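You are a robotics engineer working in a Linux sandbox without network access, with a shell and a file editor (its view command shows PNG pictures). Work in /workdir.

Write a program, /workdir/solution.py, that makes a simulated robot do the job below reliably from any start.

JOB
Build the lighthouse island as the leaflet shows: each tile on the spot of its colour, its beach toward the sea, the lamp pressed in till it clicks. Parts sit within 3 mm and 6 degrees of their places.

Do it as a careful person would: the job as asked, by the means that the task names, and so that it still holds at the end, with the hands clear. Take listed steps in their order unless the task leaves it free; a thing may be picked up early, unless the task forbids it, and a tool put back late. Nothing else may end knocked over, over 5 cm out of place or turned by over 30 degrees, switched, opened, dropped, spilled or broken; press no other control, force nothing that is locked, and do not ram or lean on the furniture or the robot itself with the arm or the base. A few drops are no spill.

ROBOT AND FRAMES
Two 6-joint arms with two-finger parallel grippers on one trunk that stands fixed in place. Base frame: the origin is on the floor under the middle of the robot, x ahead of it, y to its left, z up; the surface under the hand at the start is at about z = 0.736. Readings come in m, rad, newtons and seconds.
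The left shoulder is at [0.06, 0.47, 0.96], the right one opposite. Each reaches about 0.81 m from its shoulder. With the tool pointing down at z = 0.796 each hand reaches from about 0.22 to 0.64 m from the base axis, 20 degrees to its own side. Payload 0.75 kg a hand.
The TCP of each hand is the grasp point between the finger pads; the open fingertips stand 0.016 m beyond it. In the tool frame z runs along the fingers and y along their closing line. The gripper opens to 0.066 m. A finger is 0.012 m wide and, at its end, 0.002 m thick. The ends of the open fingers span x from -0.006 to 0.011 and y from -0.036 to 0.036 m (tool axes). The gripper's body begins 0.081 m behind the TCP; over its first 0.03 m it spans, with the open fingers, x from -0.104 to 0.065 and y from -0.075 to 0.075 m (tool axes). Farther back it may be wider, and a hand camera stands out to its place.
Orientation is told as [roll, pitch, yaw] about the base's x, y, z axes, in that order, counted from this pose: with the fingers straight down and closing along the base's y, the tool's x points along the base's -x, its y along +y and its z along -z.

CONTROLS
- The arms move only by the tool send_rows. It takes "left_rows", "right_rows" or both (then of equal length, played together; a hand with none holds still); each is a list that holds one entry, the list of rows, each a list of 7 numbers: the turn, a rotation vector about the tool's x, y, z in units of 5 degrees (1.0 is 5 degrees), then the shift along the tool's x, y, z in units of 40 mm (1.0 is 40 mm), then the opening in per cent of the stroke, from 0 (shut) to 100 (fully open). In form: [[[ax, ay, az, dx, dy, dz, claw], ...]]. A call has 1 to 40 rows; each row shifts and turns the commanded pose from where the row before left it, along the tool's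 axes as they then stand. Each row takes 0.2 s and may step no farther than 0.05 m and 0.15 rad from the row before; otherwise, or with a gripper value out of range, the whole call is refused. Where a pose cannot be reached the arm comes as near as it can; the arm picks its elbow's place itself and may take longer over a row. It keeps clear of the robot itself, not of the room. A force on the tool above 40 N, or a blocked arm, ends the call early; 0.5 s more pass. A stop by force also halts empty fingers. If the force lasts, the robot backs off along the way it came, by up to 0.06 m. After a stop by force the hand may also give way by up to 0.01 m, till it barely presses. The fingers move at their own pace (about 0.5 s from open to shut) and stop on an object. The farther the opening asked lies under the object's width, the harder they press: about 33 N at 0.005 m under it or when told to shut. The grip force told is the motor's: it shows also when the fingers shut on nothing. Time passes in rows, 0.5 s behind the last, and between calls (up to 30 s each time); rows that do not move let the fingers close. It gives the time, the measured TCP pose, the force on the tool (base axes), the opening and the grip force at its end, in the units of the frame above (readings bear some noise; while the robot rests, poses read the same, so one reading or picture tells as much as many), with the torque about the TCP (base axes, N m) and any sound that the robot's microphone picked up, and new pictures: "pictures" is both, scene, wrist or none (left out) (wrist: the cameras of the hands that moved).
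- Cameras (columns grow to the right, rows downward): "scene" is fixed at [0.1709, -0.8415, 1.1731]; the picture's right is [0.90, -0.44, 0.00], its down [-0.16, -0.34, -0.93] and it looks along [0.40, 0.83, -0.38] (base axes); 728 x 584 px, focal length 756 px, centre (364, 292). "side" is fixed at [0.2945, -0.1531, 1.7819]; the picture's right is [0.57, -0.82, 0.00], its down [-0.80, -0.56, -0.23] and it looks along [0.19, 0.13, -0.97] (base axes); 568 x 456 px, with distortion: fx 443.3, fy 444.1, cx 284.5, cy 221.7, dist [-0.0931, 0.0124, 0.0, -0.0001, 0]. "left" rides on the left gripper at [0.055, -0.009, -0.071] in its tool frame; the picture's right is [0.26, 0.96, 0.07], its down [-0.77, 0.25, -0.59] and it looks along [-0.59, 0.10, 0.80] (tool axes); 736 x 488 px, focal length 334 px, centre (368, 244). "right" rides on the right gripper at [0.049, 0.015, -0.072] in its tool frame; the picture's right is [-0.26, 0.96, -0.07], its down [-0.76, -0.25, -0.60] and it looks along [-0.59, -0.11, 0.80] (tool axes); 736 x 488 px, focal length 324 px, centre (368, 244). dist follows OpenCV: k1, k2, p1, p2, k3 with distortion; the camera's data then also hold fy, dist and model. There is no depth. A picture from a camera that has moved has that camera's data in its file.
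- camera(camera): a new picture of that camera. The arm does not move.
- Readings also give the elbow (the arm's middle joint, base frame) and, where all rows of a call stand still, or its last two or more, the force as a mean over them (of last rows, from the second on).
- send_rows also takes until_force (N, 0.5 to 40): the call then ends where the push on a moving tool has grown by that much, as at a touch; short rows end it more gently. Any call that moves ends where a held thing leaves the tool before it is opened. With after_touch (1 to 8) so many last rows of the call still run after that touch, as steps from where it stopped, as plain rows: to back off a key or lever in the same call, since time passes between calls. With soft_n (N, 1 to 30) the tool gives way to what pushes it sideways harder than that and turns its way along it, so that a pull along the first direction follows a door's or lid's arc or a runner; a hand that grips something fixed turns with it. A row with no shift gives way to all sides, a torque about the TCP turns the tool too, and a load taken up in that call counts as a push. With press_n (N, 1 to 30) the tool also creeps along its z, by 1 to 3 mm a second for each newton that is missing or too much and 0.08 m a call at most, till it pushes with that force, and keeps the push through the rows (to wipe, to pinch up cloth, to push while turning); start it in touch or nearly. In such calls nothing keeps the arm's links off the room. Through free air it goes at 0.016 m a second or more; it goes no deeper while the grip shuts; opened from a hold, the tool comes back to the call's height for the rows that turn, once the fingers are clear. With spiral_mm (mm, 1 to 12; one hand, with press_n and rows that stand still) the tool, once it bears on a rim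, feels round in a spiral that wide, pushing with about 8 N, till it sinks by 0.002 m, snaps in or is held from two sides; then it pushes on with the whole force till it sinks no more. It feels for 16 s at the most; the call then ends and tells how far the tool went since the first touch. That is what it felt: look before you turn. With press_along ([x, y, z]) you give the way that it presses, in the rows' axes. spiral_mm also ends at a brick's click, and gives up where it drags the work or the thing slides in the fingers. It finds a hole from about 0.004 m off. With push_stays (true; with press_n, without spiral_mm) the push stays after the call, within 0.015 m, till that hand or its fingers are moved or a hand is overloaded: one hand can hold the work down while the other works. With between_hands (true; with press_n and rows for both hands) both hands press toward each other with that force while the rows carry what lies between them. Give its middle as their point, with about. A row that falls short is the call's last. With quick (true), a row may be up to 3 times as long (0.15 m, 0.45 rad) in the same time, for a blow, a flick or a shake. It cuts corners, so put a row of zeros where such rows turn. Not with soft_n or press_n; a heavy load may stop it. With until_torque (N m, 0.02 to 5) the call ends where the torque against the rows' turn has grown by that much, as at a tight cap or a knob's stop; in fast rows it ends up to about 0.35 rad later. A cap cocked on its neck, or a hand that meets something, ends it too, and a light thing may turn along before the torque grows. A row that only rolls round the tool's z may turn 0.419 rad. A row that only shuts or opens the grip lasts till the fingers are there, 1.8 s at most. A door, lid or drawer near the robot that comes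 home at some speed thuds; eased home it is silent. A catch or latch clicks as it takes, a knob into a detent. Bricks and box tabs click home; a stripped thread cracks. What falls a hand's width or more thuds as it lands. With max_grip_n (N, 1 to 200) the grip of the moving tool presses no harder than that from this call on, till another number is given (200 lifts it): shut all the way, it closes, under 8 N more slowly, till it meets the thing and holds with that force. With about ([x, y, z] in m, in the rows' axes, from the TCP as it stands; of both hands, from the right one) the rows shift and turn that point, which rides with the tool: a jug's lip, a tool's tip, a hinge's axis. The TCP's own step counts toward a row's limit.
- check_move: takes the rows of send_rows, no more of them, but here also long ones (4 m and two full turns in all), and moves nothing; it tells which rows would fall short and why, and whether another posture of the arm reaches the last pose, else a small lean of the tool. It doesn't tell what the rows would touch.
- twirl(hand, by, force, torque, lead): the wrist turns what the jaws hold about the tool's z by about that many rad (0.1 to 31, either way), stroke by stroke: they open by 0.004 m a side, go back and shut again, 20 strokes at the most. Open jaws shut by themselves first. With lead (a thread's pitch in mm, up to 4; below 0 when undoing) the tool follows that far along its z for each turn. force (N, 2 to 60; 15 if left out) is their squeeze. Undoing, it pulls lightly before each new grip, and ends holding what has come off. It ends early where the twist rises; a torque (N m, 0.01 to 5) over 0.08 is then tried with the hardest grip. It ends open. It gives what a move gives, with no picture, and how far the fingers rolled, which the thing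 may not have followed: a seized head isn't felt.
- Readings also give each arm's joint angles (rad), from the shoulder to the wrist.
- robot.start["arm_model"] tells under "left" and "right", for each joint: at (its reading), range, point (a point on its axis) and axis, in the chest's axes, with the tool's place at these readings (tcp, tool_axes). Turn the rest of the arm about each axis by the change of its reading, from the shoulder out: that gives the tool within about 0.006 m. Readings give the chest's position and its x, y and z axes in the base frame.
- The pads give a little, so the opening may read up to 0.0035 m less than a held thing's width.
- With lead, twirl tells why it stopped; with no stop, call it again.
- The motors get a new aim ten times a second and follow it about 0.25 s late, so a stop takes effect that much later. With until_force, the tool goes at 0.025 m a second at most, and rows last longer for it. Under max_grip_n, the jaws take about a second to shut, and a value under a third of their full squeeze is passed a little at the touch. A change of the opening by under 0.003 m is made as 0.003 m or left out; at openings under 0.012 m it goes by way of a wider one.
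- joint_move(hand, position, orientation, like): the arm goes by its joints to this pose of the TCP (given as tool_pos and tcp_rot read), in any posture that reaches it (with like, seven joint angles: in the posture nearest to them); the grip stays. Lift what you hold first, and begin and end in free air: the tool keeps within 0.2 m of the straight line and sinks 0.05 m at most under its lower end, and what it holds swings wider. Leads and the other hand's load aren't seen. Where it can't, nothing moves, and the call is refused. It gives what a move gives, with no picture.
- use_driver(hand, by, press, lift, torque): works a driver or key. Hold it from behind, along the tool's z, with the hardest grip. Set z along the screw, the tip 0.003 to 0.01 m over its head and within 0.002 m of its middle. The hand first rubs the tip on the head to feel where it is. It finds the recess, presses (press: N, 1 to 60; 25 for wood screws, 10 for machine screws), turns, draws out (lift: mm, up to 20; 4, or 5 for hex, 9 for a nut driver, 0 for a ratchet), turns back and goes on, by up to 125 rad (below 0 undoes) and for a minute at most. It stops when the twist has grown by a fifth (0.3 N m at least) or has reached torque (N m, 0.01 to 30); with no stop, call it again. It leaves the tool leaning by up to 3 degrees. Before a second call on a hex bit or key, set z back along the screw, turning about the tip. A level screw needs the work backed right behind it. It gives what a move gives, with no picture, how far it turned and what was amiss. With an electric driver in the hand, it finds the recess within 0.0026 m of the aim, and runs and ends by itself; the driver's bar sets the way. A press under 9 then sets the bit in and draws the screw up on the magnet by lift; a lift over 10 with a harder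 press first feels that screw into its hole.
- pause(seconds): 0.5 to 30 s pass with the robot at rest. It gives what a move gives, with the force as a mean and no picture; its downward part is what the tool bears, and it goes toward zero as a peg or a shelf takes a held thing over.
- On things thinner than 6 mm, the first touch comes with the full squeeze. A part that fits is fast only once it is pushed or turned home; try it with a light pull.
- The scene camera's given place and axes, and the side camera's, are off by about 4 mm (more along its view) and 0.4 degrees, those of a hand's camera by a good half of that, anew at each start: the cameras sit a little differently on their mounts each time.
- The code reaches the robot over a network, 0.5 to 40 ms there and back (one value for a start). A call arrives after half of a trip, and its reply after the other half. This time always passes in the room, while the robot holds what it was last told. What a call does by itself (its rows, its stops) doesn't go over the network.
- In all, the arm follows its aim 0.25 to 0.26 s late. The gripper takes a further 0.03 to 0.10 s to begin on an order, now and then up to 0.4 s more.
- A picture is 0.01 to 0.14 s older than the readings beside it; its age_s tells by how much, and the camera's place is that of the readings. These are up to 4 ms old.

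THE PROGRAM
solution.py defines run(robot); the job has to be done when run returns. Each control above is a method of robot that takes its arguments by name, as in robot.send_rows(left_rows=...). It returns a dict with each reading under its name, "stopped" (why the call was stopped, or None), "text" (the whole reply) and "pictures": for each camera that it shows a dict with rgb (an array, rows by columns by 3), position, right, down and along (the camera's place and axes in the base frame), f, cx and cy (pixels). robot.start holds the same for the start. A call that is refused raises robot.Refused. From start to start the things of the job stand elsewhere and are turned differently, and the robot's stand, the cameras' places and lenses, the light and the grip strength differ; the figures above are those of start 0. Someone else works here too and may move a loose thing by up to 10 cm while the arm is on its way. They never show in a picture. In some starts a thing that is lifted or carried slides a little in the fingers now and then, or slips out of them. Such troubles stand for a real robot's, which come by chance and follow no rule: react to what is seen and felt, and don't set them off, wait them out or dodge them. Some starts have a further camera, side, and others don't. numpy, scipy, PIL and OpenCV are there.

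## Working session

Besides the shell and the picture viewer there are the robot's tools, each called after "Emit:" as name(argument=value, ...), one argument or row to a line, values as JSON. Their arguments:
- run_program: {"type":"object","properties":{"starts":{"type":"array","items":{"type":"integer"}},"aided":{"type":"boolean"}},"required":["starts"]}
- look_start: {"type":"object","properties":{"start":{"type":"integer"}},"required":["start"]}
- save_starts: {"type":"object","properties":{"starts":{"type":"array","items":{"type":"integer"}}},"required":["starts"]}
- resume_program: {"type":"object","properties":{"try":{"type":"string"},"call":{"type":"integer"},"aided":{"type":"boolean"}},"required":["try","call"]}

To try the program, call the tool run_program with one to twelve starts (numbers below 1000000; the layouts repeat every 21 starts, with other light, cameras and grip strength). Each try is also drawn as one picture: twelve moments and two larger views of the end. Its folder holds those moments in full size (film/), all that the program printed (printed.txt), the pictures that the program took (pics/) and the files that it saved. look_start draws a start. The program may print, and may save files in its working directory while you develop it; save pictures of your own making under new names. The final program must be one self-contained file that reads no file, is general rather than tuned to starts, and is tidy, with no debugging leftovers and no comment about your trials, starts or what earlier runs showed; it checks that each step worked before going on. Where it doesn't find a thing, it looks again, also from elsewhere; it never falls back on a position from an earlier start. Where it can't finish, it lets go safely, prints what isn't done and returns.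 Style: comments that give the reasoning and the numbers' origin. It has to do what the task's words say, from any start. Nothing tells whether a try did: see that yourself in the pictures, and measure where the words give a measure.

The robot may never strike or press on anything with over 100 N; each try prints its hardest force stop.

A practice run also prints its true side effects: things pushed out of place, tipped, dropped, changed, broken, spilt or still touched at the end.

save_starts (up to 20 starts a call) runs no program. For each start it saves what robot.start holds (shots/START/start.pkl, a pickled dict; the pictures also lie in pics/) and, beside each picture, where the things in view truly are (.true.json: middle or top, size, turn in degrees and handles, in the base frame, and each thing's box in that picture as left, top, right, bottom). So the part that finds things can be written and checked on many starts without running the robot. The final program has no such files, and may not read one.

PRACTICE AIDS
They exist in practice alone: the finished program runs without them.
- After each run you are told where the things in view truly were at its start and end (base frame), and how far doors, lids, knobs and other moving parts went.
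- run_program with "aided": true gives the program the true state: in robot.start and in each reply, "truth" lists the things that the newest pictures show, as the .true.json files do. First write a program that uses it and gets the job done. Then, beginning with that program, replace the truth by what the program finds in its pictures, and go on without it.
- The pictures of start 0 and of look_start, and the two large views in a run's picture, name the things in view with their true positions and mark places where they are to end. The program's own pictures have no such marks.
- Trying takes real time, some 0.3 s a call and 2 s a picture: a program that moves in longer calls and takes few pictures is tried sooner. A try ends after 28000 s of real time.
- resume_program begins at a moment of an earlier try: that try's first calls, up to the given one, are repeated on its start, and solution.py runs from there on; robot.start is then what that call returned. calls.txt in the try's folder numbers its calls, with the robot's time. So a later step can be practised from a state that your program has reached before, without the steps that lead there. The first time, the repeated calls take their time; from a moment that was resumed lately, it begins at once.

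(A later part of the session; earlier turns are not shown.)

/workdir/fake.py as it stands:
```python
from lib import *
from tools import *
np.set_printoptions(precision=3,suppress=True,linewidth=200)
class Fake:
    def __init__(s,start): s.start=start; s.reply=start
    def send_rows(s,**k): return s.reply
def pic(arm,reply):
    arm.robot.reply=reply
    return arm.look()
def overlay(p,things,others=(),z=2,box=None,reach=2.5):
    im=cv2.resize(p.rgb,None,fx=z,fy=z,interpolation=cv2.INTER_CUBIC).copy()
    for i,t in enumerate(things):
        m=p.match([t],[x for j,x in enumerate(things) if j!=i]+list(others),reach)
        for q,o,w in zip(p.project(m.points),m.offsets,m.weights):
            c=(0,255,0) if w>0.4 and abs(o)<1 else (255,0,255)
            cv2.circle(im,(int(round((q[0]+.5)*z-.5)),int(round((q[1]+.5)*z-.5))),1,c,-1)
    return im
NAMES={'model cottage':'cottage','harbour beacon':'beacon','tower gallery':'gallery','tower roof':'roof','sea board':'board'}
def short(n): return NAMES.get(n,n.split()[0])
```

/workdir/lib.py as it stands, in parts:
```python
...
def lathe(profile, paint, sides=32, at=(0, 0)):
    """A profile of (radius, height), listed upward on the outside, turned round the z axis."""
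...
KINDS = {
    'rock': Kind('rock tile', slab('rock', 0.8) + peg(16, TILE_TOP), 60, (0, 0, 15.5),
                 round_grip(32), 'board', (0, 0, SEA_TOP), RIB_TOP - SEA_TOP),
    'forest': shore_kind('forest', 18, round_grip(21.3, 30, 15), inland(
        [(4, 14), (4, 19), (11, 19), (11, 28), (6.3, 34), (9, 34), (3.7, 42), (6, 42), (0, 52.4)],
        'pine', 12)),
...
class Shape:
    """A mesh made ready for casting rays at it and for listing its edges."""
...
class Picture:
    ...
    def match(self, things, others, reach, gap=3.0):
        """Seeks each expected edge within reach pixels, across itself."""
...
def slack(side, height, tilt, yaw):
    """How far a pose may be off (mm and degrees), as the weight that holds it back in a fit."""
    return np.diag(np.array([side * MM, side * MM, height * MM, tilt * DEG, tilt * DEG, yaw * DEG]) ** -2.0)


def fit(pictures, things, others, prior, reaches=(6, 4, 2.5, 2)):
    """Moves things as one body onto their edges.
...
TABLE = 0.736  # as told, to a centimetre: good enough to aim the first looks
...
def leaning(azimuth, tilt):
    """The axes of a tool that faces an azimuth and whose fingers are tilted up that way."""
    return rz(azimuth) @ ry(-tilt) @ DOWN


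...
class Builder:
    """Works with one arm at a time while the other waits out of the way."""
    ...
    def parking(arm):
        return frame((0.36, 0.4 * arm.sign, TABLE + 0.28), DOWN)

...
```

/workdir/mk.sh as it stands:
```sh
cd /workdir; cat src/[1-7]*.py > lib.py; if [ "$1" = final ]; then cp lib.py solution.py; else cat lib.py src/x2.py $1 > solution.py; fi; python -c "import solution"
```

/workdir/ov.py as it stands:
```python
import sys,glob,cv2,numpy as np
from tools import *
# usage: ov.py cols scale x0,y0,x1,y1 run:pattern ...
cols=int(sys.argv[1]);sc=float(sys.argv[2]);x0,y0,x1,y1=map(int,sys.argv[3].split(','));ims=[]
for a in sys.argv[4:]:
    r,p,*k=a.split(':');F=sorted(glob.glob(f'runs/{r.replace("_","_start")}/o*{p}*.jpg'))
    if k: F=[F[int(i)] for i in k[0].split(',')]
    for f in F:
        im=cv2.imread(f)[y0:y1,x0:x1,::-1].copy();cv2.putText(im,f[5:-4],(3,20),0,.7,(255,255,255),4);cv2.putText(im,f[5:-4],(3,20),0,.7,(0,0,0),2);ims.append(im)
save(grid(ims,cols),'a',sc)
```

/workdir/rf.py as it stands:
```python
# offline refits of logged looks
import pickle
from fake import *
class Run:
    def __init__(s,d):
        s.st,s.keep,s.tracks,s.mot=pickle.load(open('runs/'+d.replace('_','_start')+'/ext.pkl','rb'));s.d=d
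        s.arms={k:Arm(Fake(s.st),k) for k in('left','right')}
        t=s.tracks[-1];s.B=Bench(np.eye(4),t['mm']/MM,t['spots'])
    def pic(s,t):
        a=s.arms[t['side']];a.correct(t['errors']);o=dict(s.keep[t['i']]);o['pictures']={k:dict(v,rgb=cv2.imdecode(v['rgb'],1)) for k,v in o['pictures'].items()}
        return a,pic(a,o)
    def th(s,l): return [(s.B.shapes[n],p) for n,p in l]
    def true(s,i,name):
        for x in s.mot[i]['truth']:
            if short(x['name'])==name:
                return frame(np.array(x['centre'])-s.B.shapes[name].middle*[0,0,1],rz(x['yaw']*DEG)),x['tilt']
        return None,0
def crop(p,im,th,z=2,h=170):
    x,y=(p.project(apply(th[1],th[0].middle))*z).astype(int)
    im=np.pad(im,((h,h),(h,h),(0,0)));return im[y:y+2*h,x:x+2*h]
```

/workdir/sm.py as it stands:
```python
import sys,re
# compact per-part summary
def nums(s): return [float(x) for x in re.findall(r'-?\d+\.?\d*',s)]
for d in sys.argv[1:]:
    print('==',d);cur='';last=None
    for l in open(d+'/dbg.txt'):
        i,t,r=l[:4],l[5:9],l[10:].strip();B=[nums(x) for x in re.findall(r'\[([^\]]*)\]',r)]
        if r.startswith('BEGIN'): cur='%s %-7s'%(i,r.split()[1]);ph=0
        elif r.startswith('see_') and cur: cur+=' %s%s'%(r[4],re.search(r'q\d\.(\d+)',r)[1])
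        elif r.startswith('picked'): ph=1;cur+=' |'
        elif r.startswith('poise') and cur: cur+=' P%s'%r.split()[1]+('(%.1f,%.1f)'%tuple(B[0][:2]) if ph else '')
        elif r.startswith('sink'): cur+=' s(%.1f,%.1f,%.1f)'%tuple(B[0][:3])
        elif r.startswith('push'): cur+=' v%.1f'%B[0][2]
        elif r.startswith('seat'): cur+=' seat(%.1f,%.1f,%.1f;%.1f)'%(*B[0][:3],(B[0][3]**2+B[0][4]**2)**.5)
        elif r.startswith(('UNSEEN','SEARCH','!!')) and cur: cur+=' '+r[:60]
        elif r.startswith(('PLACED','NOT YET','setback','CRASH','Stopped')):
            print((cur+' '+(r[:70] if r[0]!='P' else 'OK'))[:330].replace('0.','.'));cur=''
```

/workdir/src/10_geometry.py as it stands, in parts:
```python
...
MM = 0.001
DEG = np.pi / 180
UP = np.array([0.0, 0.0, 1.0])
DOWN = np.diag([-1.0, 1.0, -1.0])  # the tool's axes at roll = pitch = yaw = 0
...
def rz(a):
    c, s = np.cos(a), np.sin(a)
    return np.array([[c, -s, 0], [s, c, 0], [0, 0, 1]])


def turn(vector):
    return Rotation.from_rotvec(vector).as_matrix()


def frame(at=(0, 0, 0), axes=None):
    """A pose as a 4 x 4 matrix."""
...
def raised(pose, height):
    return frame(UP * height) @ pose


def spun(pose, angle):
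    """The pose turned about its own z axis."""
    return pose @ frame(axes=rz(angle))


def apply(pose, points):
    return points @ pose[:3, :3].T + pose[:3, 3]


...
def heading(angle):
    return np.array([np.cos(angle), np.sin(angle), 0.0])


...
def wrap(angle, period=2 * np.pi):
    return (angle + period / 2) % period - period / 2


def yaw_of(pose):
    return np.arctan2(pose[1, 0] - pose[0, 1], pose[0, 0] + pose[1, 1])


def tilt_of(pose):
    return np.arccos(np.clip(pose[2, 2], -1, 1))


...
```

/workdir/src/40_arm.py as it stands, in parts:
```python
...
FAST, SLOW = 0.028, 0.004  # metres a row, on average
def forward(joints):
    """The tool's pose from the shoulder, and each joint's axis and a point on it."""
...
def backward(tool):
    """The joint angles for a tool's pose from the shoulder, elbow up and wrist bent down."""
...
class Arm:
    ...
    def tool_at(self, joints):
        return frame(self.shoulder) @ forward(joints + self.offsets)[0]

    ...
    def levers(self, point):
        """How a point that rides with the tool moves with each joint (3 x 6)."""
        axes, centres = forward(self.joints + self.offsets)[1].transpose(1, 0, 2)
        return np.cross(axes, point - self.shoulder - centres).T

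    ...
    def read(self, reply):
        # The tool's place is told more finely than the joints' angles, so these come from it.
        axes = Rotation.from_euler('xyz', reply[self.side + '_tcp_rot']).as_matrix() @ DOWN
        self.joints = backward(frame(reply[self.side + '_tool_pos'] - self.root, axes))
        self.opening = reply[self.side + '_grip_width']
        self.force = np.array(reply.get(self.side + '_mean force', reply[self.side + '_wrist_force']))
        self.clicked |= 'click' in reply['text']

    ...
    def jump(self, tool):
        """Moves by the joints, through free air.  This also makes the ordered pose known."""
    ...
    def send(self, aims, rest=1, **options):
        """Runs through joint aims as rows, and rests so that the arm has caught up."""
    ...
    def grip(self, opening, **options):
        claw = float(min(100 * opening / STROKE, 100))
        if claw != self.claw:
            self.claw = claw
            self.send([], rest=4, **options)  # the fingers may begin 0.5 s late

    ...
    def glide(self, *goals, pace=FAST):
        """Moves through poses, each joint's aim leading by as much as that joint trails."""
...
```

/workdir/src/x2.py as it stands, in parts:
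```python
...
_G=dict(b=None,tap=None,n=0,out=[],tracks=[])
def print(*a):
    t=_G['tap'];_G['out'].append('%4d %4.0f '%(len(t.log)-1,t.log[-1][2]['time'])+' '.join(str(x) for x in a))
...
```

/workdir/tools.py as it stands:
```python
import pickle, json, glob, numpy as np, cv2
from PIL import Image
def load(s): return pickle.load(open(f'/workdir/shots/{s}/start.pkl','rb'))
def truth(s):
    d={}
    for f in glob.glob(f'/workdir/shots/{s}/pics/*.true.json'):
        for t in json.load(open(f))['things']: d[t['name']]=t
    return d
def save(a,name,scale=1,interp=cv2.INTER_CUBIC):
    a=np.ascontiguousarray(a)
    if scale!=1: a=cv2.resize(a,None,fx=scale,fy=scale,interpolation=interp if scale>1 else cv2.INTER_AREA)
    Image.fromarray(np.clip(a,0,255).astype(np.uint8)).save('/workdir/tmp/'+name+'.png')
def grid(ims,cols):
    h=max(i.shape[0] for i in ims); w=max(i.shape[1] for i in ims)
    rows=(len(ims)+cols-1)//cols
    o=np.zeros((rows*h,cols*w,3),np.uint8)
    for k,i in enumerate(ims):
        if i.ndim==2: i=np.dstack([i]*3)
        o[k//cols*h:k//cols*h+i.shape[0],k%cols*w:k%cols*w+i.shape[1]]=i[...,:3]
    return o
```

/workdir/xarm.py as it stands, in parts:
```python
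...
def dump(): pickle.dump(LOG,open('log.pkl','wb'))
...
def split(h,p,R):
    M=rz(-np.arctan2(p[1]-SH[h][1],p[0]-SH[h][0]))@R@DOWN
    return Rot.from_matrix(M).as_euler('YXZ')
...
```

View /workdir/tmp/a.png

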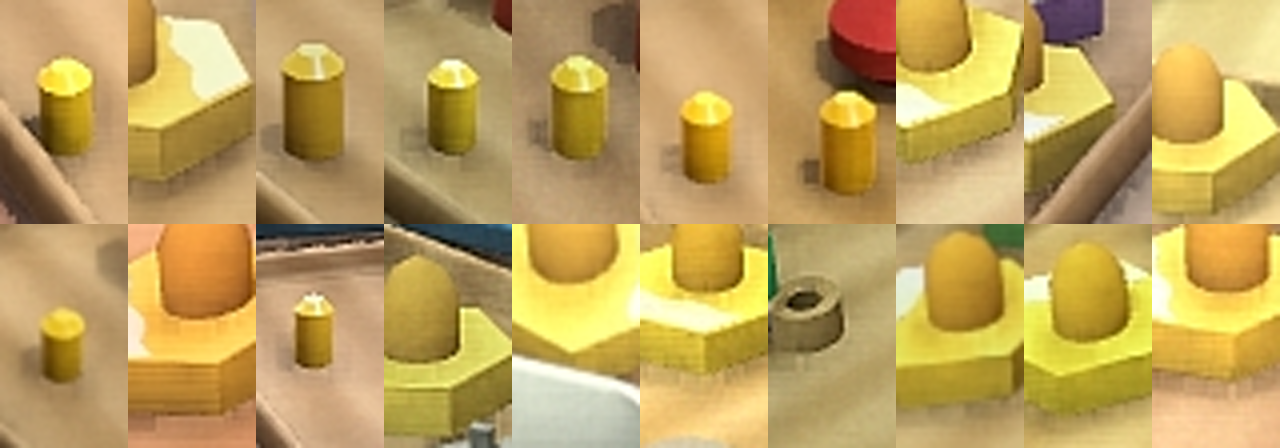

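```bash
cd /workdir && export OMP_NUM_THREADS=1 && cat > t7.py <<'E'
from rf import *
print([ (s,round(truth(s)['rock tile']['centre'][1],2)) for s in range(20) if 'rock tile' in truth(s)])
def mesh(v): 
    z0,r,z1,r2,z2=v
    return lathe([(0,0),(r-1.5,0),(r,z0),(r,z1)],'lamp',20)+lathe([(r,z1),(r2,z2),(0,z2)],'glow',20)
for d in ('010_0','010_7'):
    R=Run(d);T=[t for t in R.tracks if t['things'][0][0]=='lamp'][:8];P=[R.pic(t)[1] for t in T];sc=R.B.mm/MM
    poses=[t['m']@t['things'][0][1] for t in T]
    for q in poses: q[2,3]=T[0]['things'][0][1][2,3]
    print('z',poses[0][2,3],[p[2,3] for n,p in T[0]['others'] if n in('board','roof','lantern')])
    def score(v):
        S=Shape(mesh(v),sc);tot=0
        for p,q in zip(P,poses):
            m,_=fit([p],[(S,q)],[],slack(2,.3,.1,.1),(4,2.5,2))
            M=p.match([(S,m@q)],[],3);tot+=np.mean(M.weights*np.exp(-(M.offsets/0.8)**2))
        return tot/len(P)
    v=np.array([2.5,6.5,20.2,3,24]);b=score(v)
    for st in (1,.5,.25,.12):
        for rep in range(2):
          for k in range(5):
            for sg in(1,-1):
                w=v.copy();w[k]+=sg*st*[1,.3,1,.3,1][k];c=score(w)
                if c>b: v,b=w,c;break
    print(d,v,b,score([2,6.5,20,3,24]),score([1.5,6.5,20,3,24]),score([.01,6.5,20.2,3,24]))
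E
python t7.py
```

```text
[(0, 0.15), (1, 0.18), (2, 0.2), (3, 0.25), (4, 0.26), (5, 0.2), (6, 0.36), (7, 0.32), (8, 0.28), (9, 0.3), (10, 0.27), (11, 0.14), (12, 0.24), (13, 0.28), (14, 0.27), (15, 0.27), (16, 0.31), (17, 0.34), (18, 0.35), (19, 0.2)]
z 0.741413813640265 [np.float64(0.7357988275713073), np.float64(0.7418931966374636), np.float64(0.7421355390573534)]
010_0 [ 2.87   6.5   20.58   2.964 24.   ] 0.5173109702601668 0.4675810578587235 0.4409063081421516 0.42566366261307226
z 0.7445785894002291 [np.float64(0.7369120003360379), np.float64(0.7455733189126597), np.float64(0.7453233356115382)]
010_7 [ 2.5    6.5   20.45   2.964 24.   ] 0.48362478125478686 0.4444542345813043 0.4188301235146584 0.3922407283984742
```

```bash
cd /workdir && export OMP_NUM_THREADS=1 && cat > eng.py <<'E'
# true offsets of the part from its final place at each look and sink
import sys,re,pickle,numpy as np
from fake import short,rz,wrap
def nums(s): return [float(x) for x in re.findall(r'-?\d+\.?\d*',s)]
for d in sys.argv[1:]:
    d='runs/'+d.replace('_','_start');mot=pickle.load(open(d+'/ext.pkl','rb'))[3];print('==',d)
    def tr(i,n):
        for x in mot[i]['truth']:
            if short(x['name'])==n: return np.r_[np.array(x['centre'])*1e3,x['yaw'],x['tilt']]
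    for l in open(d+'/dbg.txt'):
        if not l[:4].strip().isdigit(): continue
        i,r=int(l[:4]),l[10:].strip()
        if r.startswith('BEGIN'): n=r.split()[1];ev=[];ph=0
        elif r.startswith('picked'): ph=1
        elif r.startswith('poise') and ph if 'ph' in dir() else 0: ev.append(('P',i,nums(re.findall(r'\[([^\]]*)\]',r)[1])))
        elif r.startswith('sink'): ev.append(('s',i,nums(re.findall(r'\[([^\]]*)\]',r)[0])))
        elif r.startswith('seat') and tr(i,n) is not None:
            f=tr(i,n);o=''
            if sum(e[0]=='s' for e in ev)<3: continue
            for k,(e,j,m) in enumerate(ev):
                if e=='s' and k+1<len(ev) and ev[k+1][0]=='s': continue
                side='left' if n in('rock','forest','crag','heath','garden','harbour','field','beacon','cottage') else 'right'
                w=mot[j][side+'_joint angles'][0]*(-1 if side=='left' else 1)
                x=tr(j,n)-f;x[:3]=-x[:3]@rz(w)*[1,1,-1];x[3]=wrap(x[3],360)
                o+=' %s(%.1f,%.1f,%.1f|%.0f,%.0f,%.0f y%.0f t%.0f)'%(e,*m[:3],*x)
            print('%-7s'%n,o.replace('0.','.').replace('-0,','0,'))
E
python eng.py 010_0 010_3 010_7
```

```text
== runs/010_start0Traceback (most recent call last):
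  File "/workdir/eng.py", line 17, in <module>
    elif r.startswith('seat') and tr(i,n) is not None:
                                  ~~^^^^^
  File "/workdir/eng.py", line 8, in tr
    for x in mot[i]['truth']:
             ~~~~~~^^^^^^^^^
TypeError: tuple indices must be integers or slices, not str
```

```bash
cd /workdir && export OMP_NUM_THREADS=1 && sed -i "s/mot\[i\]\['truth'\]/mot[i][2]['truth']/; s/mot\[j\]\[side/mot[j][2][side/" eng.py rf.py && python eng.py 010_0 010_3 010_7
```

```text
== runs/010_start0
rock     P(.2,.0,3.1|-1,0,9 y1 t0) s(-.3,.6,-3.7|1,0,2 y1 t1)
heath    P(.2,.0,2.3|0,0,8 y0 t1) s(-.8,.0,-4.0|1,0,1 y0 t0)
forest   P(.2,-.4,3.6|-1,0,8 y1 t0) s(-.5,.4,-4.5|1,0,1 y0 t0)
harbour  P(-.4,.2,1.5|-1,1,7 y0 t1) s(-.3,-.4,-.7|-1,-1,5 y0 t1) P(-.4,.0,5.0|-2,0,11 y-1 t0) s(-.5,-.2,-3.3|1,-1,3 y-1 t1)
field    P(.1,.3,3.9|-2,0,9 y0 t1) s(-.3,-.1,-1.0|-1,0,4 y0 t1) P(-.2,.2,2.8|-2,0,8 y0 t1) s(-.8,.1,-.5|-1,0,5 y0 t1) P(-.3,.1,2.9|-3,1,8 y0 t1) s(.1,-.4,.2|-2,0,6 y0 t1) P(-.3,.2,4.8|-2,-1,10 y0 t0) s(-1.6,1.0,-4.1|0,0,2 y0 t1)
beacon   P(.3,-.4,2.7|-1,0,14 y-1 t2) s(-.5,-.3,-.9|0,-1,11 y-1 t2) P(.1,.3,2.9|-1,0,15 y-1 t2) s(-.5,.3,-3.6|0,0,8 y-1 t2)
slim     P(-.4,.2,2.8|-1,-1,11 y0 t0) s(-2.3,.6,-1.6|-2,0,7 y0 t0) P(.0,.3,2.7|-1,-1,11 y0 t1) s(-1.4,.8,-2.3|-1,-1,6 y0 t1) P(.1,.3,1.8|0,1,10 y0 t0) s(-1.4,.3,-7.0|0,1,1 y0 t1)
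== runs/010_start3
forest   P(.6,.2,2.5|0,0,8 y0 t0) s(-.9,-.6,-.9|0,0,5 y0 t0) P(-.0,.3,2.3|-1,0,9 y0 t1) s(-1.2,.0,-4.2|1,0,2 y0 t1)
== runs/010_start7
heath    P(.3,-.3,1.6|0,0,6 y3 t1) s(.3,-.2,-.2|1,1,5 y3 t1) P(.4,1.3,5.7|-1,2,12 y0 t0) s(-.2,.6,-2.0|1,1,4 y0 t1) P(-.4,.3,3.4|-3,2,10 y0 t0) s(.5,.4,-1.3|0,1,5 y0 t1) P(.2,-.4,3.0|1,-1,9 y0 t0) s(-1.3,.5,-3.3|1,0,3 y0 t0)
garden   P(.4,-.2,4.0|-1,0,11 y0 t1) s(-1.1,.0,-3.8|1,1,3 y0 t1)
crag     P(1.4,1.7,3.9|1,2,10 y0 t1) s(-.2,.3,-4.1|1,0,2 y0 t0)
field    P(-.5,.3,1.5|-1,0,7 y0 t0) s(-.7,.1,-.9|-1,0,5 y0 t1) P(-.1,-.4,1.0|-1,0,7 y0 t1) s(.1,-.4,-3.8|1,0,2 y0 t1)
cottage  P(.0,-.5,2.8|0,-1,13 y-1 t0) s(-.9,-.3,-5.8|2,-1,5 y-1 t1)
red      P(.2,.5,4.7|0,1,14 y0 t1) s(.2,.7,-4.5|2,1,5 y0 t0)
```

```bash
cd /workdir && export OMP_NUM_THREADS=1 && cat > ev.py <<'E'
# held part against board: seen vs true
from rf import *
import sys,lib
np.set_printoptions(precision=1)
def load_all(ds):
    out=[]
    for d in ds:
        R=Run(d)
        for k,t in enumerate(R.tracks[:-1]):
            u=R.tracks[k+1]
            if t['who']=='see_held' and u['i']==t['i'] and R.tracks[k-1]['who']=='see_part':
                a,p=R.pic(t);out.append((R,t,u,a.tool,p))
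    return out
def err(R,t,u,tool,part,board):
    n=t['things'][0][0];tp,tl=R.true(t['i'],n);tb,_=R.true(t['i'],'board')
    if tp is None: return np.zeros(5)
    tb=spun(tb,np.pi*(tb[:3,0]@board[:3,0]<0))
    tb[:3,:3]=rz(yaw_of(board))
    x=board@inv(tb)@tp;mid=R.B.shapes[n].middle*[0,0,1]
    e=(apply(part,mid)-apply(x,mid))@rz(yaw_of(tool@frame(axes=DOWN)))*1e3
    return np.r_[e,wrap(yaw_of(part)-yaw_of(x),np.pi/3 if n!='cottage' else np.pi)/DEG*(KINDS[n].period>0),tilt_of(inv(board)@part)/DEG-tl]
if __name__=='__main__':
    E=[]
    for R,t,u,tool,p in load_all(sys.argv[1:]):
        board=u['m']@u['things'][0][1];n,q=t['things'][0]
        e0=err(R,t,u,tool,q,board);e=err(R,t,u,tool,t['m']@q,board);E.append(np.r_[e0,e])
        print(R.d,t['i'],'%-7s q%.2f'%(n,t['q']),e0,e)
    print(np.mean(E,0),np.std(E,0))
E
python ev.py 010_0 010_3 010_7
```

```text
010_0 76 rock    q0.55 [ 1.  -1.1  0.9  4.3  0.2] [ 0.  -0.6  0.9  0.4  0.2]
010_0 101 heath   q0.62 [-0.4 -0.1  0.8  2.  -1.8] [-0.1  0.4 -1.8  0.5 -0.6]
010_0 124 crag    q0.64 [ 0.3 -0.9 -0.   0.2 -0.2] [ 0.6 -0.4 -0.4  0.2  0. ]
010_0 148 garden  q0.61 [-0.1 -1.1  0.2  0.5  0.3] [-0.1 -0.6  0.   0.5  0.4]
010_0 169 forest  q0.51 [-0.7 -0.2  1.5  0.4  0.1] [-0.7  0.3  1.5  0.4  0.4]
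010_0 194 harbour q0.55 [-1.2  0.   1.9  4.4  0.3] [0.  0.3 1.7 0.9 0.5]
010_0 239 field   q0.61 [-0.6 -0.9  1.1  0.3  0.4] [-0.3 -0.5  1.2 -0.1  0.6]
010_0 284 beacon  q0.80 [ 0.1 -0.4  1.2 -0.  -0.8] [-0.2 -0.2  1.5 -0.  -0.4]
010_0 314 cottage q0.53 [ 0.1 -1.1  0.5  1.1  0.3] [-0.  -1.   0.2  1.   0.5]
010_0 346 wide    q0.64 [ 0.1  0.2  1.3  0.  -0.5] [ 0.2 -0.   1.2  0.  -0.4]
010_0 365 red     q0.55 [-1.2  0.5  0.6  0.   0.2] [-0.8  0.4  0.7  0.   0.3]
010_0 391 slim    q0.57 [-1.   0.5 -0.5 -0.   0.2] [-1.1  0.2  0.2 -0.   0.3]
010_0 433 gallery q0.70 [ 0.2  1.5  1.1 -0.  -0.8] [ 0.2  1.3  1.  -0.  -0.6]
010_3 84 rock    q0.58 [-0.1  0.7  0.8  1.1  0.1] [0.1 0.8 0.7 1.6 0.2]
010_3 103 field   q0.70 [-1.  -1.7  1.1  3.4  0.2] [-0.8 -1.6  1.   1.   0.5]
010_3 121 forest  q0.55 [1.  0.4 1.1 1.8 0.3] [1.  0.5 1.  1.7 0.2]
010_3 149 heath   q0.36 [-1.6  0.  -1.7  1.4  0.1] [-2.2  0.2 -2.   1.3  1.1]
010_3 171 garden  q0.58 [-0.6 -1.2  0.9  1.7  0.2] [-0.4 -1.2  1.   1.8  0.3]
010_3 210 harbour q0.56 [-0.  -1.   0.5  1.8  0.4] [-0.  -0.9  0.5  1.8  0.9]
010_3 249 crag    q0.39 [-0.1  1.5  0.5  1.3 -0.6] [-0.2  1.5  0.9  1.7 -0.8]
010_3 275 beacon  q0.84 [ 0.3  0.7 -1.   0.   0.4] [ 2.5  0.8 -3.4  0.   1.8]
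010_3 361 beacon  q0.28 [ 1.5 -0.3 -3.6  0.  -1.9] [ 2.  -0.1 -3.1  0.  -1.5]
010_7 82 rock    q0.62 [-0.8 -0.3  1.4  0.   0.2] [-0.4 -0.3  1.5  0.2  0.1]
010_7 110 heath   q0.48 [-1.2  0.1 -1.7  1.   0.2] [-0.8  0.2 -1.9  1.2  0.9]
010_7 165 garden  q0.59 [0.  0.2 1.  1.2 0.3] [0.1 0.1 1.3 1.  1. ]
010_7 188 crag    q0.47 [-0.1  0.3  0.6  1.   0.3] [-1.3  0.4  0.8  0.8  0.3]
010_7 217 harbour q0.60 [0.2 0.6 1.5 5.1 0.3] [0.3 0.7 1.5 0.9 0.3]
010_7 243 field   q0.44 [-1.1  0.9  1.5  0.4  0.4] [-0.9  0.8  1.8  0.5  0.6]
010_7 290 forest  q0.31 [-0.7  1.   1.4  0.6  0.4] [-0.6  1.   1.6  0.8  0.6]
010_7 329 forest  q0.33 [-1.6  0.2  1.   0.3 -0.3] [-1.9  0.2  1.  -0.1 -0.1]
010_7 355 beacon  q0.82 [ 0.1 -0.3  0.  -0.  -0.5] [ 0.2 -0.2  0.3 -0.   1. ]
010_7 376 cottage q0.37 [ 0.4  0.1  2.7  1.2 -1.7] [-0.4  0.   1.1  0.9 -0.4]
010_7 397 cottage q0.34 [ 2.5  0.5 -1.2  0.2 -1.4] [1.3 0.6 0.2 0.4 1.2]
010_7 422 cottage q0.65 [ 1.5 -0.9 -0.7  0.4 -1.8] [-1.3 -1.1  2.5  1.1 -0.7]
010_7 447 wide    q0.54 [-0.8  0.5  2.3 -0.   0.3] [-0.6  0.5  0.9 -0.   0.4]
010_7 474 red     q0.57 [-0.3  0.   0.9  0.   0.2] [-0.8  0.1  1.4  0.   0.4]
010_7 497 slim    q0.48 [-0.9 -0.2  1.2  0.   0.1] [-0.7 -0.2  1.7  0.   0.4]
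010_7 520 gallery q0.60 [-0.7  0.6  0.7  0.  -0.7] [-0.9  0.5  0.4  0.  -0.7]
010_7 598 lamp    q0.50 [0. 0. 0. 0. 0.] [0. 0. 0. 0. 0.]
[-0.2 -0.   0.6  1.  -0.2 -0.2  0.1  0.5  0.6  0.2] [0.9 0.7 1.2 1.3 0.7 0.9 0.7 1.3 0.6 0.6]
```

```bash
cd /workdir && export OMP_NUM_THREADS=1 && cat > t8.py <<'E'
from rf import *
np.set_printoptions(precision=2)
for d in ('010_0','010_3','010_7'):
  R=Run(d)
  for side,a in R.arms.items():
    X=[];Y=[];cmd=None;DQ=[];prev=None
    for n,k,o in R.mot[1:]:
        if n=='joint_move' and k['hand']==side: cmd=frame(k['position'],Rotation.from_euler('xyz',k['orientation']).as_matrix()@DOWN)
        if n=='send_rows' and side+'_rows' in k:
            for r in k[side+'_rows'][0]: cmd=cmd@frame(np.array(r[3:6])*.04,turn(np.array(r[:3])*5*DEG))
            a.read(o);aim=backward(frame(-a.root)@cmd);T,L=forward(a.joints)
            if side+'_mean force' not in o: continue
            tau=np.cross(L[:,0],T[:3,3]-L[:,1])@a.force+L[:,0]@np.array(o[side+'_moment'])
            X.append(aim-a.joints);Y.append(tau)
    X=np.array(X);Y=np.array(Y)
    P=np.array([np.polyfit(X[:,j],-Y[:,j],1) for j in range(6)])
    print(d,side,'K',P[:,0],'zero mrad',-P[:,1]/P[:,0]*1e3,'res',(np.std(-Y-X*P[:,0],0)),'\n    lead pct',np.percentile(X*1e3,5,axis=0).round(),np.percentile(X*1e3,95,axis=0).round())
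E
python t8.py; python sm.py runs/010_start7 | tail -12 | cut -c1-260
```

```text
010_0 left K [ 72.09  53.68 192.69   1.32 -21.02   0.86] zero mrad [  0.05 -24.8   -0.76   2.27 -12.44   5.5 ] res [0.28 1.5  1.32 0.11 1.17 0.03] 
    lead pct [ -3. -54. -16.  -6.  -9.  -8.] [ 4. -3. 10.  7. 11.  6.]
010_0 right K [19.97 29.89 58.99  2.12  4.91  1.91] zero mrad [  0.76 -13.08 -21.22  13.79  -2.21   4.49] res [0.21 0.87 1.48 0.11 0.92 0.03] 
    lead pct [ -4. -41. -39.  -5.  -1. -10.] [ 3.  1. -2.  5. 25.  6.]
010_3 left K [ 78.18  39.48 215.15   0.26 -73.57   0.2 ] zero mrad [  0.26 -20.01   0.88  28.54  -8.72  -3.84] res [0.3  1.68 1.38 0.13 1.33 0.03] 
    lead pct [ -6. -50. -13. -11. -17.  -7.] [ 5.  1. 13.  3.  3. 11.]
010_3 right K [  71.58  -10.67  166.83    1.46 -109.63    1.77] zero mrad [  0.34 -64.68  -2.61 -33.2   -6.14  -2.74] res [0.63 0.78 1.68 0.16 1.51 0.03] 
    lead pct [ -4. -45. -33.  -8.  -6.  -9.] [ 6.  5.  3.  5. 14. 11.]
010_7 left K [67.13 48.63 72.61  3.07 -0.07  1.19] zero mrad [    3.21   -25.71     2.5     -0.97 -2801.26    -0.18] res [0.35 1.23 1.53 0.12 1.16 0.03] 
    lead pct [ -2. -62. -13.  -6. -12.  -4.] [ 8. -1. 14.  5.  7.  9.]
010_7 right K [ 33.31  32.17 176.8   -2.33 -42.48   1.52] zero mrad [  0.91 -14.89 -10.3   -4.09   4.2    0.64] res [0.27 1.38 1.55 0.15 1.3  0.03] 
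    lead pct [ -3. -45. -25.  -6.  -9. -11.] [ 6.  2.  5.  6. 13.  7.]
 457 red     p57 p56 P8 | h57 i61 P4(.8,-.1) s(-.5,.8,-.6) s(-.4,.7,-.7) s(.2,.7,-4.5) v-9.6 i63 p74 seat(.4,-.6,.6;.1) OK
 488 slim    p47 p48 P0 | h48 i63 P2(.8,-.4) s(-.5,.0,-.4) s(-.6,.2,-4.3) v-6.3 i70 p67 seat(-.1,-.0,.8;.2) OK
 508 gallery p76 p66 P1 | h60 i65 P2(.2,-.7) s(.6,-1.2,-2.2) s(1.2,-1.1,-6.3) v-1.7 i67 p70 seat(.1,.3,-.2;.1) OK
 531 lamp    p55 p42 UNSEEN SEARCH ['lamp'] p55 p43 UNSEEN SEARCH ['lamp'] p53 p41 UNSEEN SEARCH ['lamp'] p56 p39 UNSEEN SEARCH ['lamp'] setback: the lamp is never where it seemed
 589 lamp    p55 p43 P0 | h50 i63 P3(1.2,.0) s(-.4,.6,-.1) s(-.5,.8,-.7) s(-.6,.7,-2.2) h13 setback: the lamp is not seen in the hand
 614 lamp    p20 UNSEEN SEARCH ['lamp'] setback: not to be seen: lamp
 645 lamp    p17 UNSEEN SEARCH ['lamp'] setback: not to be seen: lamp
 676 lamp    p20 UNSEEN SEARCH ['lamp'] setback: not to be seen: lamp
 707 lamp    p20 UNSEEN SEARCH ['lamp'] setback: not to be seen: lamp
 738 lamp    p20 UNSEEN SEARCH ['lamp'] setback: not to be seen: lamp
 769 lamp    p16 UNSEEN SEARCH ['lamp'] setback: not to be seen: lamp
 Stopped: eight tries were not enough
```

```bash
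cd /workdir && export OMP_NUM_THREADS=1 && cat > src/x3.py <<'E'

def _run(robot):
    B=Builder(robot);a=B.arms['right'];_G['b']=B
    K=np.array([70,265,227,10.4,37,10.4]);rec=[]
    a.jump(B.parking(a));a.grip(0)
    for at,az,tl in (((0.30,-0.03),60,28),((0.28,-0.06),0,20)):
        T=frame((*at,TABLE+0.06),leaning(az*DEG,tl*DEG));a.glide(raised(T,.15),T);a.glide(raised(T,-.047),pace=SLOW)
        tip=np.array([4*MM,0,15.8*MM]);q=a.joints.copy();J=a.levers(apply(a.tool,tip));mid=a.leads.mean(0)
        o,c=heading(q[0]),heading(q[0]+np.pi/2)
        Fs=[(0,0,z) for z in (3,6,9,12,15,18,21,18,15,12,9,6,9,12,15)]+[(x,0,15) for x in (2,4,2,0,-2,-4,-2,0)]+[(0,x,15) for x in (2,4,2,0,-2,-4,-2,0)]+[(0,0,9),(0,0,3)]
        try:
            for x,y,z in Fs:
                F=x*o+y*c-z*UP;r=a.send([q+mid+J.T@F/K],rest=4)
                d=(apply(a.tool,tip)-apply(a.tool_at(q),tip))*1e3
                print((x,y,z),'F',a.force@rz(q[0]),'M',np.array(r['right_moment'])@rz(q[0])*10,'d',d@rz(q[0]),'dq',(a.joints-q)*1e3)
                rec.append((a.aim,a.joints,a.force,np.array(r['right_moment'])))
        except Setback as e: print(e)
        a.glide(raised(T,.05))
    pickle.dump(rec,open('rec.pkl','wb'))
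E
sh mk.sh src/x3.py
```

```text
(no output)
```

Emit:
run_program(
  starts=[0],
  aided=true,
)

```text
start 0: the program ran to its end; ended at 113 s after 66 calls; force stops 0; side effects: none; picture: runs/011_start0/film.png
truly, at the start (base frame, m): sea board middle [0.535, -0.037, 0.745], turned -4.0 degrees; rock tile middle [0.485, 0.155, 0.752], turned 120.0 degrees; harbour tile middle [0.596, 0.237, 0.753], turned 148.0 degrees; field tile middle [0.598, 0.128, 0.759], turned -92.0 degrees; forest tile middle [0.413, 0.317, 0.765], turned -103.0 degrees; crag tile middle [0.401, 0.247, 0.76], turned 112.0 degrees; heath tile middle [0.527, 0.31, 0.759], turned 37.0 degrees; garden tile middle [0.396, 0.159, 0.753], turned -153.0 degrees; model cottage middle [0.509, 0.245, 0.756], turned -59.0 degrees; harbour beacon middle [0.582, 0.327, 0.76], turned 15.0 degrees; wide tower storey middle [0.602, -0.423, 0.767], turned -14.0 degrees; red tower storey middle [0.573, -0.266, 0.766], turned -87.0 degrees; slim tower storey middle [0.55, -0.361, 0.764], turned 68.0 degrees; tower gallery middle [0.506, -0.418, 0.752], turned -99.0 degrees; lantern glass middle [0.491, -0.342, 0.756], turned 32.0 degrees; tower roof middle [0.476, -0.298, 0.758], turned -43.0 degrees
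truly, at the end (base frame, m): sea board middle [0.535, -0.037, 0.745], turned -4.0 degrees; rock tile middle [0.485, 0.155, 0.752], turned 120.0 degrees; harbour tile middle [0.596, 0.237, 0.753], turned 148.0 degrees; field tile middle [0.598, 0.128, 0.759], turned -92.0 degrees; forest tile middle [0.413, 0.317, 0.765], turned -103.0 degrees; crag tile middle [0.401, 0.247, 0.76], turned 112.0 degrees; heath tile middle [0.527, 0.31, 0.759], turned 37.0 degrees; garden tile middle [0.396, 0.159, 0.753], turned -153.0 degrees; model cottage middle [0.509, 0.245, 0.756], turned -59.0 degrees; harbour beacon middle [0.582, 0.327, 0.76], turned 15.0 degrees; wide tower storey middle [0.602, -0.423, 0.767], turned -14.0 degrees; red tower storey middle [0.573, -0.266, 0.766], turned -87.0 degrees; slim tower storey middle [0.55, -0.361, 0.764], turned 68.0 degrees; tower gallery middle [0.506, -0.418, 0.752], turned -99.0 degrees; lantern glass middle [0.491, -0.342, 0.756], turned 32.0 degrees; tower roof middle [0.476, -0.298, 0.758], turned -43.0 degrees
  65  111 the right arm stopped: right hand out of reach, approached as far as the arm can
```

```bash
cd /workdir && cut -c11- runs/011_start0/dbg.txt | sed 's/  */ /g; s/\[ /[/g' | head -64; grep -n "^6[3-6]" runs/011_start0/calls.txt | cut -c1-200
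```

```text
 shut 0.0
(0, 0, 3) F [0.8 -0.2 5.6] M [-0.2 2.5 -0.5] d [0. -0.1 -0.1] dq [-0.2 0.4 -0.2 0.6 -0.1 -0.8]
(0, 0, 6) F [2.9 -0. 6.5] M [-0.4 -0.1 -0.1] d [0. -0.1 0. ] dq [-0.2 0.1 -0.2 0.7 0.1 -0.9]
(0, 0, 9) F [6.8 -0.2 5.7] M [0.1 -2.5 0.1] d [-0.2 -0.1 -0. ] dq [-0.3 -0.1 -0.7 3. 2.8 -3.2]
(0, 0, 12) F [9.7 0.4 6.6] M [0.1 -3.6 0.5] d [-0.3 -0.2 -0. ] dq [0.4 -0.3 -0.4 -8.6 2.9 8. ]
(0, 0, 15) F [10.8 -0.2 9. ] M [0.5 -4.3 -0.4] d [-1.4 -0.5 0.4] dq [0.7 -2.7 0.3 -18.4 10. 22.3]
(0, 0, 18) F [14.3 0.6 9.6] M [0.3 -4.1 -0.2] d [-1.4 -0.4 0.4] dq [0.5 -2.8 0.5 -12.2 9.7 14.1]
(0, 0, 21) F [14.7 0.8 12.3] M [0.8 -5. -0.1] d [-2. -0.4 0.4] dq [-0.4 -3.5 -0.1 3.1 14.6 -2.7]
(0, 0, 18) F [9.2 -0.2 11.4] M [-0.6 -4.8 0.3] d [-3.2 -0.6 0.3] dq [-0.4 -5.2 1.3 0.7 20.1 -2. ]
(0, 0, 15) F [5.5 0.3 9.1] M [0.2 -3.8 0.4] d [-3.3 -0.5 0.3] dq [-0.7 -5.2 0.8 8.1 21.4 -9.6]
(0, 0, 12) F [5. 0.8 7.3] M [-0.1 -1.7 -0.1] d [-3.3 -0.5 0.3] dq [-0.7 -5.2 0.8 8.1 21.4 -9.6]
(0, 0, 9) F [1.3 -0.2 6.5] M [-0.2 -1.8 0.1] d [-3.2 -0.5 0.2] dq [-0.1 -4.9 1.1 -0.2 20. -0.8]
(0, 0, 6) F [-2.8 -0. 7.4] M [-0.2 0.6 0.6] d [-3.2 -0.5 0.2] dq [-0.5 -5.1 2.6 4.5 16.5 -5.9]
(0, 0, 9) F [-2.6 -0.2 11.1] M [-0.1 -1.2 0.6] d [-3.2 -0.5 0.2] dq [-0.5 -5.1 2.6 4.5 16.5 -5.9]
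(0, 0, 12) F [2.5 0.1 11.9] M [-0.4 -2.2 0.1] d [-3.3 -0.5 0.2] dq [-0.6 -5.3 3. 4.7 16.3 -6.2]
(0, 0, 15) F [5.6 -0.5 11.4] M [0.6 -3.9 -0.2] d [-3.3 -0.7 0.3] dq [1.1 -5.6 3.1 -24.8 17.3 28.9]
(2, 0, 15) F [3.8 0.1 9.7] M [-0.3 0.9 -0.3] d [-3.2 -0.7 0.3] dq [1.3 -5.4 2.7 -25. 17.5 29.2]
(4, 0, 15) F [-2.5 0.4 12.9] M [-0.2 2.9 -0.4] d [-3.1 -0.6 0.2] dq [1.4 -5. 2.3 -25.3 17.5 29.6]
(2, 0, 15) F [-1.6 0.1 15.6] M [-0.1 -1.3 0.1] d [-3.2 -0.7 0.2] dq [1.3 -5.3 3.4 -26.6 15.6 30.8]
(0, 0, 15) F [5.7 -0.1 12.1] M [-0. -3.3 -0.1] d [-3.3 -0.7 0.3] dq [1.1 -5.6 3.1 -24.8 17.3 28.9]
(-2, 0, 15) F [10.7 0.2 11.4] M [-0.1 -2.8 0.2] d [-3.3 -0.7 0.3] dq [0.7 -5.6 3.1 -18.3 17.1 20.3]
(-4, 0, 15) F [13. 0.4 11.4] M [-0. -5.2 0.4] d [-4. -0.4 0.2] dq [1.8 -6.1 2.9 -20.6 21.9 20.9]
(-2, 0, 15) F [9.6 0.2 10.2] M [0.5 -3.9 0. ] d [-4.5 -0.3 0.2] dq [1.3 -6.9 3.6 -11.4 23.8 15. ]
(0, 0, 15) F [7.2 0.8 9.1] M [0.2 -0.2 -0.4] d [-4.5 -0.3 0.2] dq [1.3 -6.9 3.6 -11.4 23.8 15. ]
(0, 2, 15) F [4.8 -4.3 13.4] M [-1.5 0. 0.6] d [-4.6 -0.1 0.2] dq [-0.9 -7. 3.2 22.4 24.5 -22. ]
(0, 4, 15) F [2.5 -8.8 11.4] M [-2.1 -2.4 0.5] d [-4.5 -0.2 0.2] dq [0.2 -7. 3.7 4.5 23.4 5.5]
(0, 2, 15) F [2.8 -4. 11.1] M [-0.6 -2.7 -0.1] d [-4.5 -0.2 0.2] dq [0.7 -7.1 4.4 -4.1 22. 12.6]
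(0, 0, 15) F [5.2 0.6 10.6] M [0.2 -0.4 0.1] d [-4.5 -0.2 0.2] dq [0.1 -7. 3.7 6.4 23.3 -1.1]
(0, -2, 15) F [4.7 5. 12. ] M [0.3 1.4 0.2] d [-4.5 -0. 0.2] dq [-1.2 -6.8 2.8 28.4 24.6 -30. ]
(0, -4, 15) F [4.9 9.5 11.6] M [1.9 -0.2 0.2] d [-4.5 -0.3 0.2] dq [0.2 -6.9 3.5 1.7 23.6 -2.4]
(0, -2, 15) F [6.3 5.3 14. ] M [0.4 1.5 0.4] d [-4.5 -0.5 0.2] dq [-0.1 -6.9 3.6 3. 23.4 -2.3]
(0, 0, 15) F [3.8 0.2 14.6] M [-0.2 -0. -0.4] d [-4.5 -0.5 0.2] dq [1. -6.9 3.6 -13.1 23.9 17.2]
(0, 0, 9) F [-3.4 0.4 13. ] M [-0.3 2. -0.1] d [-4.4 -0.4 0.1] dq [0.7 -6.7 4.7 -9.6 20.4 11.8]
(0, 0, 3) F [-8.9 0.8 10.9] M [-0.1 2.9 0.1] d [-4.3 -0.3 0.1] dq [0.1 -6.7 4.6 3.4 20.2 -1.6]
(0, 0, 3) F [-2. -0.3 9.3] M [-0.3 1.4 -0.1] d [-0.1 0.1 -0. ] dq [-0.7 -0.3 0. 3.3 -0. -3.3]
(0, 0, 6) F [-1.3 -2.8 7. ] M [-0.5 0.3 0.2] d [-0.4 0. -0. ] dq [-3.8 -0.8 -1.1 15. 0.5 -0.6]
(0, 0, 9) F [1.5 -3.3 11. ] M [-1.1 1.2 -0.3] d [-0.4 -0. -0.1] dq [-6.4 -1.5 -0.8 22.8 -2. -2.4]
(0, 0, 12) F [5.7 -4.2 12. ] M [-1.3 1.3 0.4] d [-0.2 -0.1 -0.1] dq [-9.9 -1.6 -2.6 34.6 -2.7 -3.9]
(0, 0, 15) F [4.6 -5.1 15. ] M [-1.2 1.7 0.3] d [-0.3 -0.1 -0.2] dq [-11.5 -1.5 -3.5 41.1 -2.4 -4. ]
(0, 0, 18) F [7.2 -6.7 17.1] M [-1.5 1.2 0.6] d [-0.4 -0.2 -0.2] dq [-15.8 -4.1 -0.2 52.6 -9.2 -3.3]
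(0, 0, 21) F [7.8 -8.2 18.3] M [-1.9 -0.2 0.4] d [-0.8 -0.3 -0.4] dq [-17.8 -4. -0.7 58.9 -8.5 -3.3]
(0, 0, 18) F [4.3 -6.4 17. ] M [0.5 -2.3 0.6] d [-0.7 -0.4 -0.5] dq [-17.9 -3.4 -1.3 59. -8.5 -3.5]
(0, 0, 15) F [2.2 -5.3 10.8] M [0.9 -2.5 0. ] d [-0.6 -0.3 -0.4] dq [-16.7 -3.2 -1.8 56.1 -7.1 -4.1]
(0, 0, 12) F [1.7 -3.8 9.8] M [0.1 -0.7 -0.9] d [-0.6 -0.2 -0.4] dq [-16.3 -3.7 -0.6 54.4 -9.1 -9.9]
(0, 0, 9) F [-1.1 -3.5 5.7] M [0.5 -2.5 0. ] d [-0.6 -0.1 -0.3] dq [-11.7 -2.4 -1.1 40.2 -4.8 -3.1]
(0, 0, 6) F [1.5 -0.3 2.1] M [-0.3 1.4 -0.8] d [0.4 1.6 -0. ] dq [-5. -1.7 -2. 29.6 -4.4 -3.9]
(0, 0, 9) F [3.6 -1.3 10.4] M [-1. 2.1 -0.6] d [0.1 1.9 -0.2] dq [-4.3 -1.9 -0.5 28.9 -5.3 -2.3]
(0, 0, 12) F [4.5 -2.2 14. ] M [-1.1 2.1 0. ] d [0. 1.9 -0.3] dq [-7.1 -3.2 1.3 36.2 -9.5 -3.7]
(0, 0, 15) F [0.7 -4.4 12.9] M [-0.4 -2.5 0.5] d [-0.3 2. -0.2] dq [-10.6 -4.1 0.1 51.1 -8.6 -5.7]
(2, 0, 15) F [0.2 -3.6 12.4] M [-0.6 2.2 -0.8] d [-0.2 2.1 -0.2] dq [-10.6 -4.2 0.2 51.2 -9.3 -7.6]
(4, 0, 15) F [-4.5 -2.1 16.9] M [0.2 3.8 -0.9] d [-0. 2.1 -0.2] dq [-6.7 -3.9 2.3 35.8 -10.5 0.9]
(2, 0, 15) F [-0.6 -3.4 16.6] M [-0.8 2.1 -0.1] d [-0.1 2. -0.2] dq [-8.8 -4.5 2.4 42.4 -11.8 -6.3]
(0, 0, 15) F [4.4 -4.7 12. ] M [-0.7 -0.8 0.4] d [-0.3 2.1 -0.2] dq [-9. -4.8 2.7 43.8 -11.3 -2.8]
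(-2, 0, 15) F [8.9 -4.6 12.7] M [-0.7 -2. 0.6] d [-0.3 2.1 -0.2] dq [-9.5 -5. 2.9 45.2 -11.9 0.5]
(-4, 0, 15) F [11.8 -4.6 11.8] M [0.1 -4.1 0.6] d [-1.8 2.7 -0.3] dq [-10.4 -5.5 2. 58.1 -4.7 6.5]
(-2, 0, 15) F [8.7 -3.8 9.6] M [0.6 -1.3 -0.5] d [-1.9 2.8 -0.3] dq [-10.2 -5.6 2.2 58.1 -4.8 6.7]
(0, 0, 15) F [0.3 -3.7 11.4] M [1. -2.6 -0.2] d [-1.8 2.8 -0.3] dq [-10.3 -5.6 2.3 58.1 -5.4 4.8]
(0, 2, 15) F [1.8 -8.2 15.7] M [-1.5 1.4 -0.1] d [-1.8 2.8 -0.4] dq [-10.3 -5.4 2.3 58. -5.6 5. ]
!! {'right hand out of reach, approached as far as the arm can': "row 1 (row 1: the arm would meet the robot's body; short by 0.009 m and 0.017 rad)"}
the right arm stopped: right hand out of reach, approached as far as the arm can
63:63 108.8 s send_rows
64:64 110.3 s send_rows
65:65 111.0 s send_rows
66:66 113.1 s send_rows
```

```bash
cd /workdir && export OMP_NUM_THREADS=1 && cat > t9.py <<'E'
from rf import *
np.set_printoptions(precision=2)
rec=pickle.load(open('runs/011_start0/rec.pkl','rb'))
for rr in (rec[:33],rec[33:]):
  for mode in (0,1):
    X=[];Y=[]
    for aim,q,F,M in rr:
        T,L=forward(q);pt=T[:3,3] if mode else apply(T,np.array([4e-3,0,.0158]))
        X.append(aim-q);Y.append(-(np.cross(L[:,0],pt-L[:,1])@F+mode*L[:,0]@M))
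    X=np.array(X);Y=np.array(Y)
    P=np.array([np.polyfit(X[:,j],Y[:,j],1) for j in range(6)])
    print(mode,'K',P[:,0],'zero',-P[:,1]/P[:,0]*1e3,'corr',np.array([np.corrcoef(X[:,j],Y[:,j])[0,1] for j in range(6)]))
  print('q',q)
E
python t9.py
```

```text
0 K [159.54 165.9  400.38   3.37  85.4   -0.08] zero [  0.12 -28.8   -3.77   1.33  -9.37 -27.14] corr [ 0.99  0.89  0.96  0.41  0.96 -0.11]
1 K [157.94 172.62 419.05   2.39  94.92   1.24] zero [  0.16 -27.49  -3.29  -5.39  -7.46 -13.18] corr [0.99 0.9  0.97 0.25 0.97 0.41]
q [ 1.08  0.63  1.86 -0.1   0.18  0.13]
0 K [143.62 201.38 352.37  38.43  83.25   1.29] zero [ -1.06 -25.28  -3.6  -14.8   -2.6    6.5 ] corr [0.89 0.81 0.84 0.83 0.85 0.4 ]
1 K [142.16 205.53 364.1   42.41  95.65   3.34] zero [ -1.2  -24.35  -3.06 -11.54  -1.57  -0.86] corr [0.9  0.84 0.87 0.87 0.93 0.23]
q [ 1.21  0.66  1.73 -0.46  0.69  1.61]
```

```bash
cd /workdir && export OMP_NUM_THREADS=1 && awk '$1>=596 && $1<=614' runs/010_start7/dbg.txt | sed 's/  */ /g' | cut -c1-170; python - <<'E'
from rf import *
R=Run('010_7')
for i in range(598,612):
    print(i,[(x['centre'],x['tilt']) for x in R.mot[i][2]['truth'] if x['name']=='tower gallery'],R.mot[i][2]['right_tool_pos'])
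E
python ov.py 2 0.9 400,0,1150,600 010_7:0598_lamp 010_7:060?_lamp
```

```text
 596 1161 picked cost 0.07 w13.6 tilt10 [-0.3 0. 1.2 -0.1 0.1 0. ]
 598 1169 see_held lamp q0.50 n14 [ 0.6 0.9 0.8 0.4 -0.5 0. ]
 598 1169 see_island board q0.63 n1282 [ 0.1 0.6 -2.2 -0. -0.6 0.1]
 602 1174 poise 3 [ 1.2 0. 3.1 -0.2 0.1] -> [-0. 0.3 2.9 -0.3 0.4]
 603 1176 sink 5.4 [-0.4 0.6 -0.1 -0.1 0.1] lead [ -1 2 -14 1 7 -3] F [0.5 0.2 2.4] w12.2
 604 1177 sink 2.0 [-0.5 0.8 -0.7 -0.1 0.1] lead [ -1 5 -15 0 9 -3] F [0.8 1.1 4. ] w12.2
 605 1178 sink 2.0 [-0.6 0.7 -2.2 -0.1 0.1] lead [ -1 7 -16 0 10 -3] F [-2.8 -5. 2.7] w12.2
 607 1181 see_held lamp q0.13 n17 [-0.3 -0.6 -0.3 -0.3 0.1 -0. ]
 607 1181 setback: the lamp is not seen in the hand
 610 1190 !! {'heard': 'snap'}
 611 1191 push 3.0 [ -58.6 219.4 -163.9 0.1 2.1] lead [ 5 42 4 -1 -2 1] F [-4.1 -5. 30.3] w12.2
 614 1196 BEGIN lamp
598 [([0.31, -0.036, 0.909], 0)] [0.313, -0.0346, 0.9502]
599 [([0.31, -0.036, 0.909], 0)] [0.3131, -0.0361, 0.9434]
600 [([0.31, -0.036, 0.909], 0)] [0.3133, -0.036, 0.9417]
601 [([0.31, -0.036, 0.909], 0)] [0.3139, -0.0352, 0.9407]
602 [([0.31, -0.036, 0.909], 0)] [0.3138, -0.0353, 0.9431]
603 [([0.31, -0.036, 0.909], 0)] [0.3142, -0.0353, 0.9402]
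604 [([0.31, -0.036, 0.909], 0)] [0.3144, -0.0353, 0.9396]
605 [([0.31, -0.036, 0.909], 0)] [0.3143, -0.0353, 0.9381]
606 [([0.31, -0.037, 0.92], 1)] [0.3139, -0.0361, 0.9489]
607 [([0.31, -0.037, 0.92], 1)] [0.3139, -0.0361, 0.9489]
608 [([0.31, -0.038, 0.94], 1)] [0.3144, -0.037, 0.9684]
609 [([0.402, -0.236, 0.751], 0)] [0.4026, -0.2351, 0.7796]
610 [([0.407, -0.232, 0.751], 0)] [0.4066, -0.2308, 0.7765]
611 [([0.407, -0.232, 0.751], 0)] [0.407, -0.2304, 0.7765]
```

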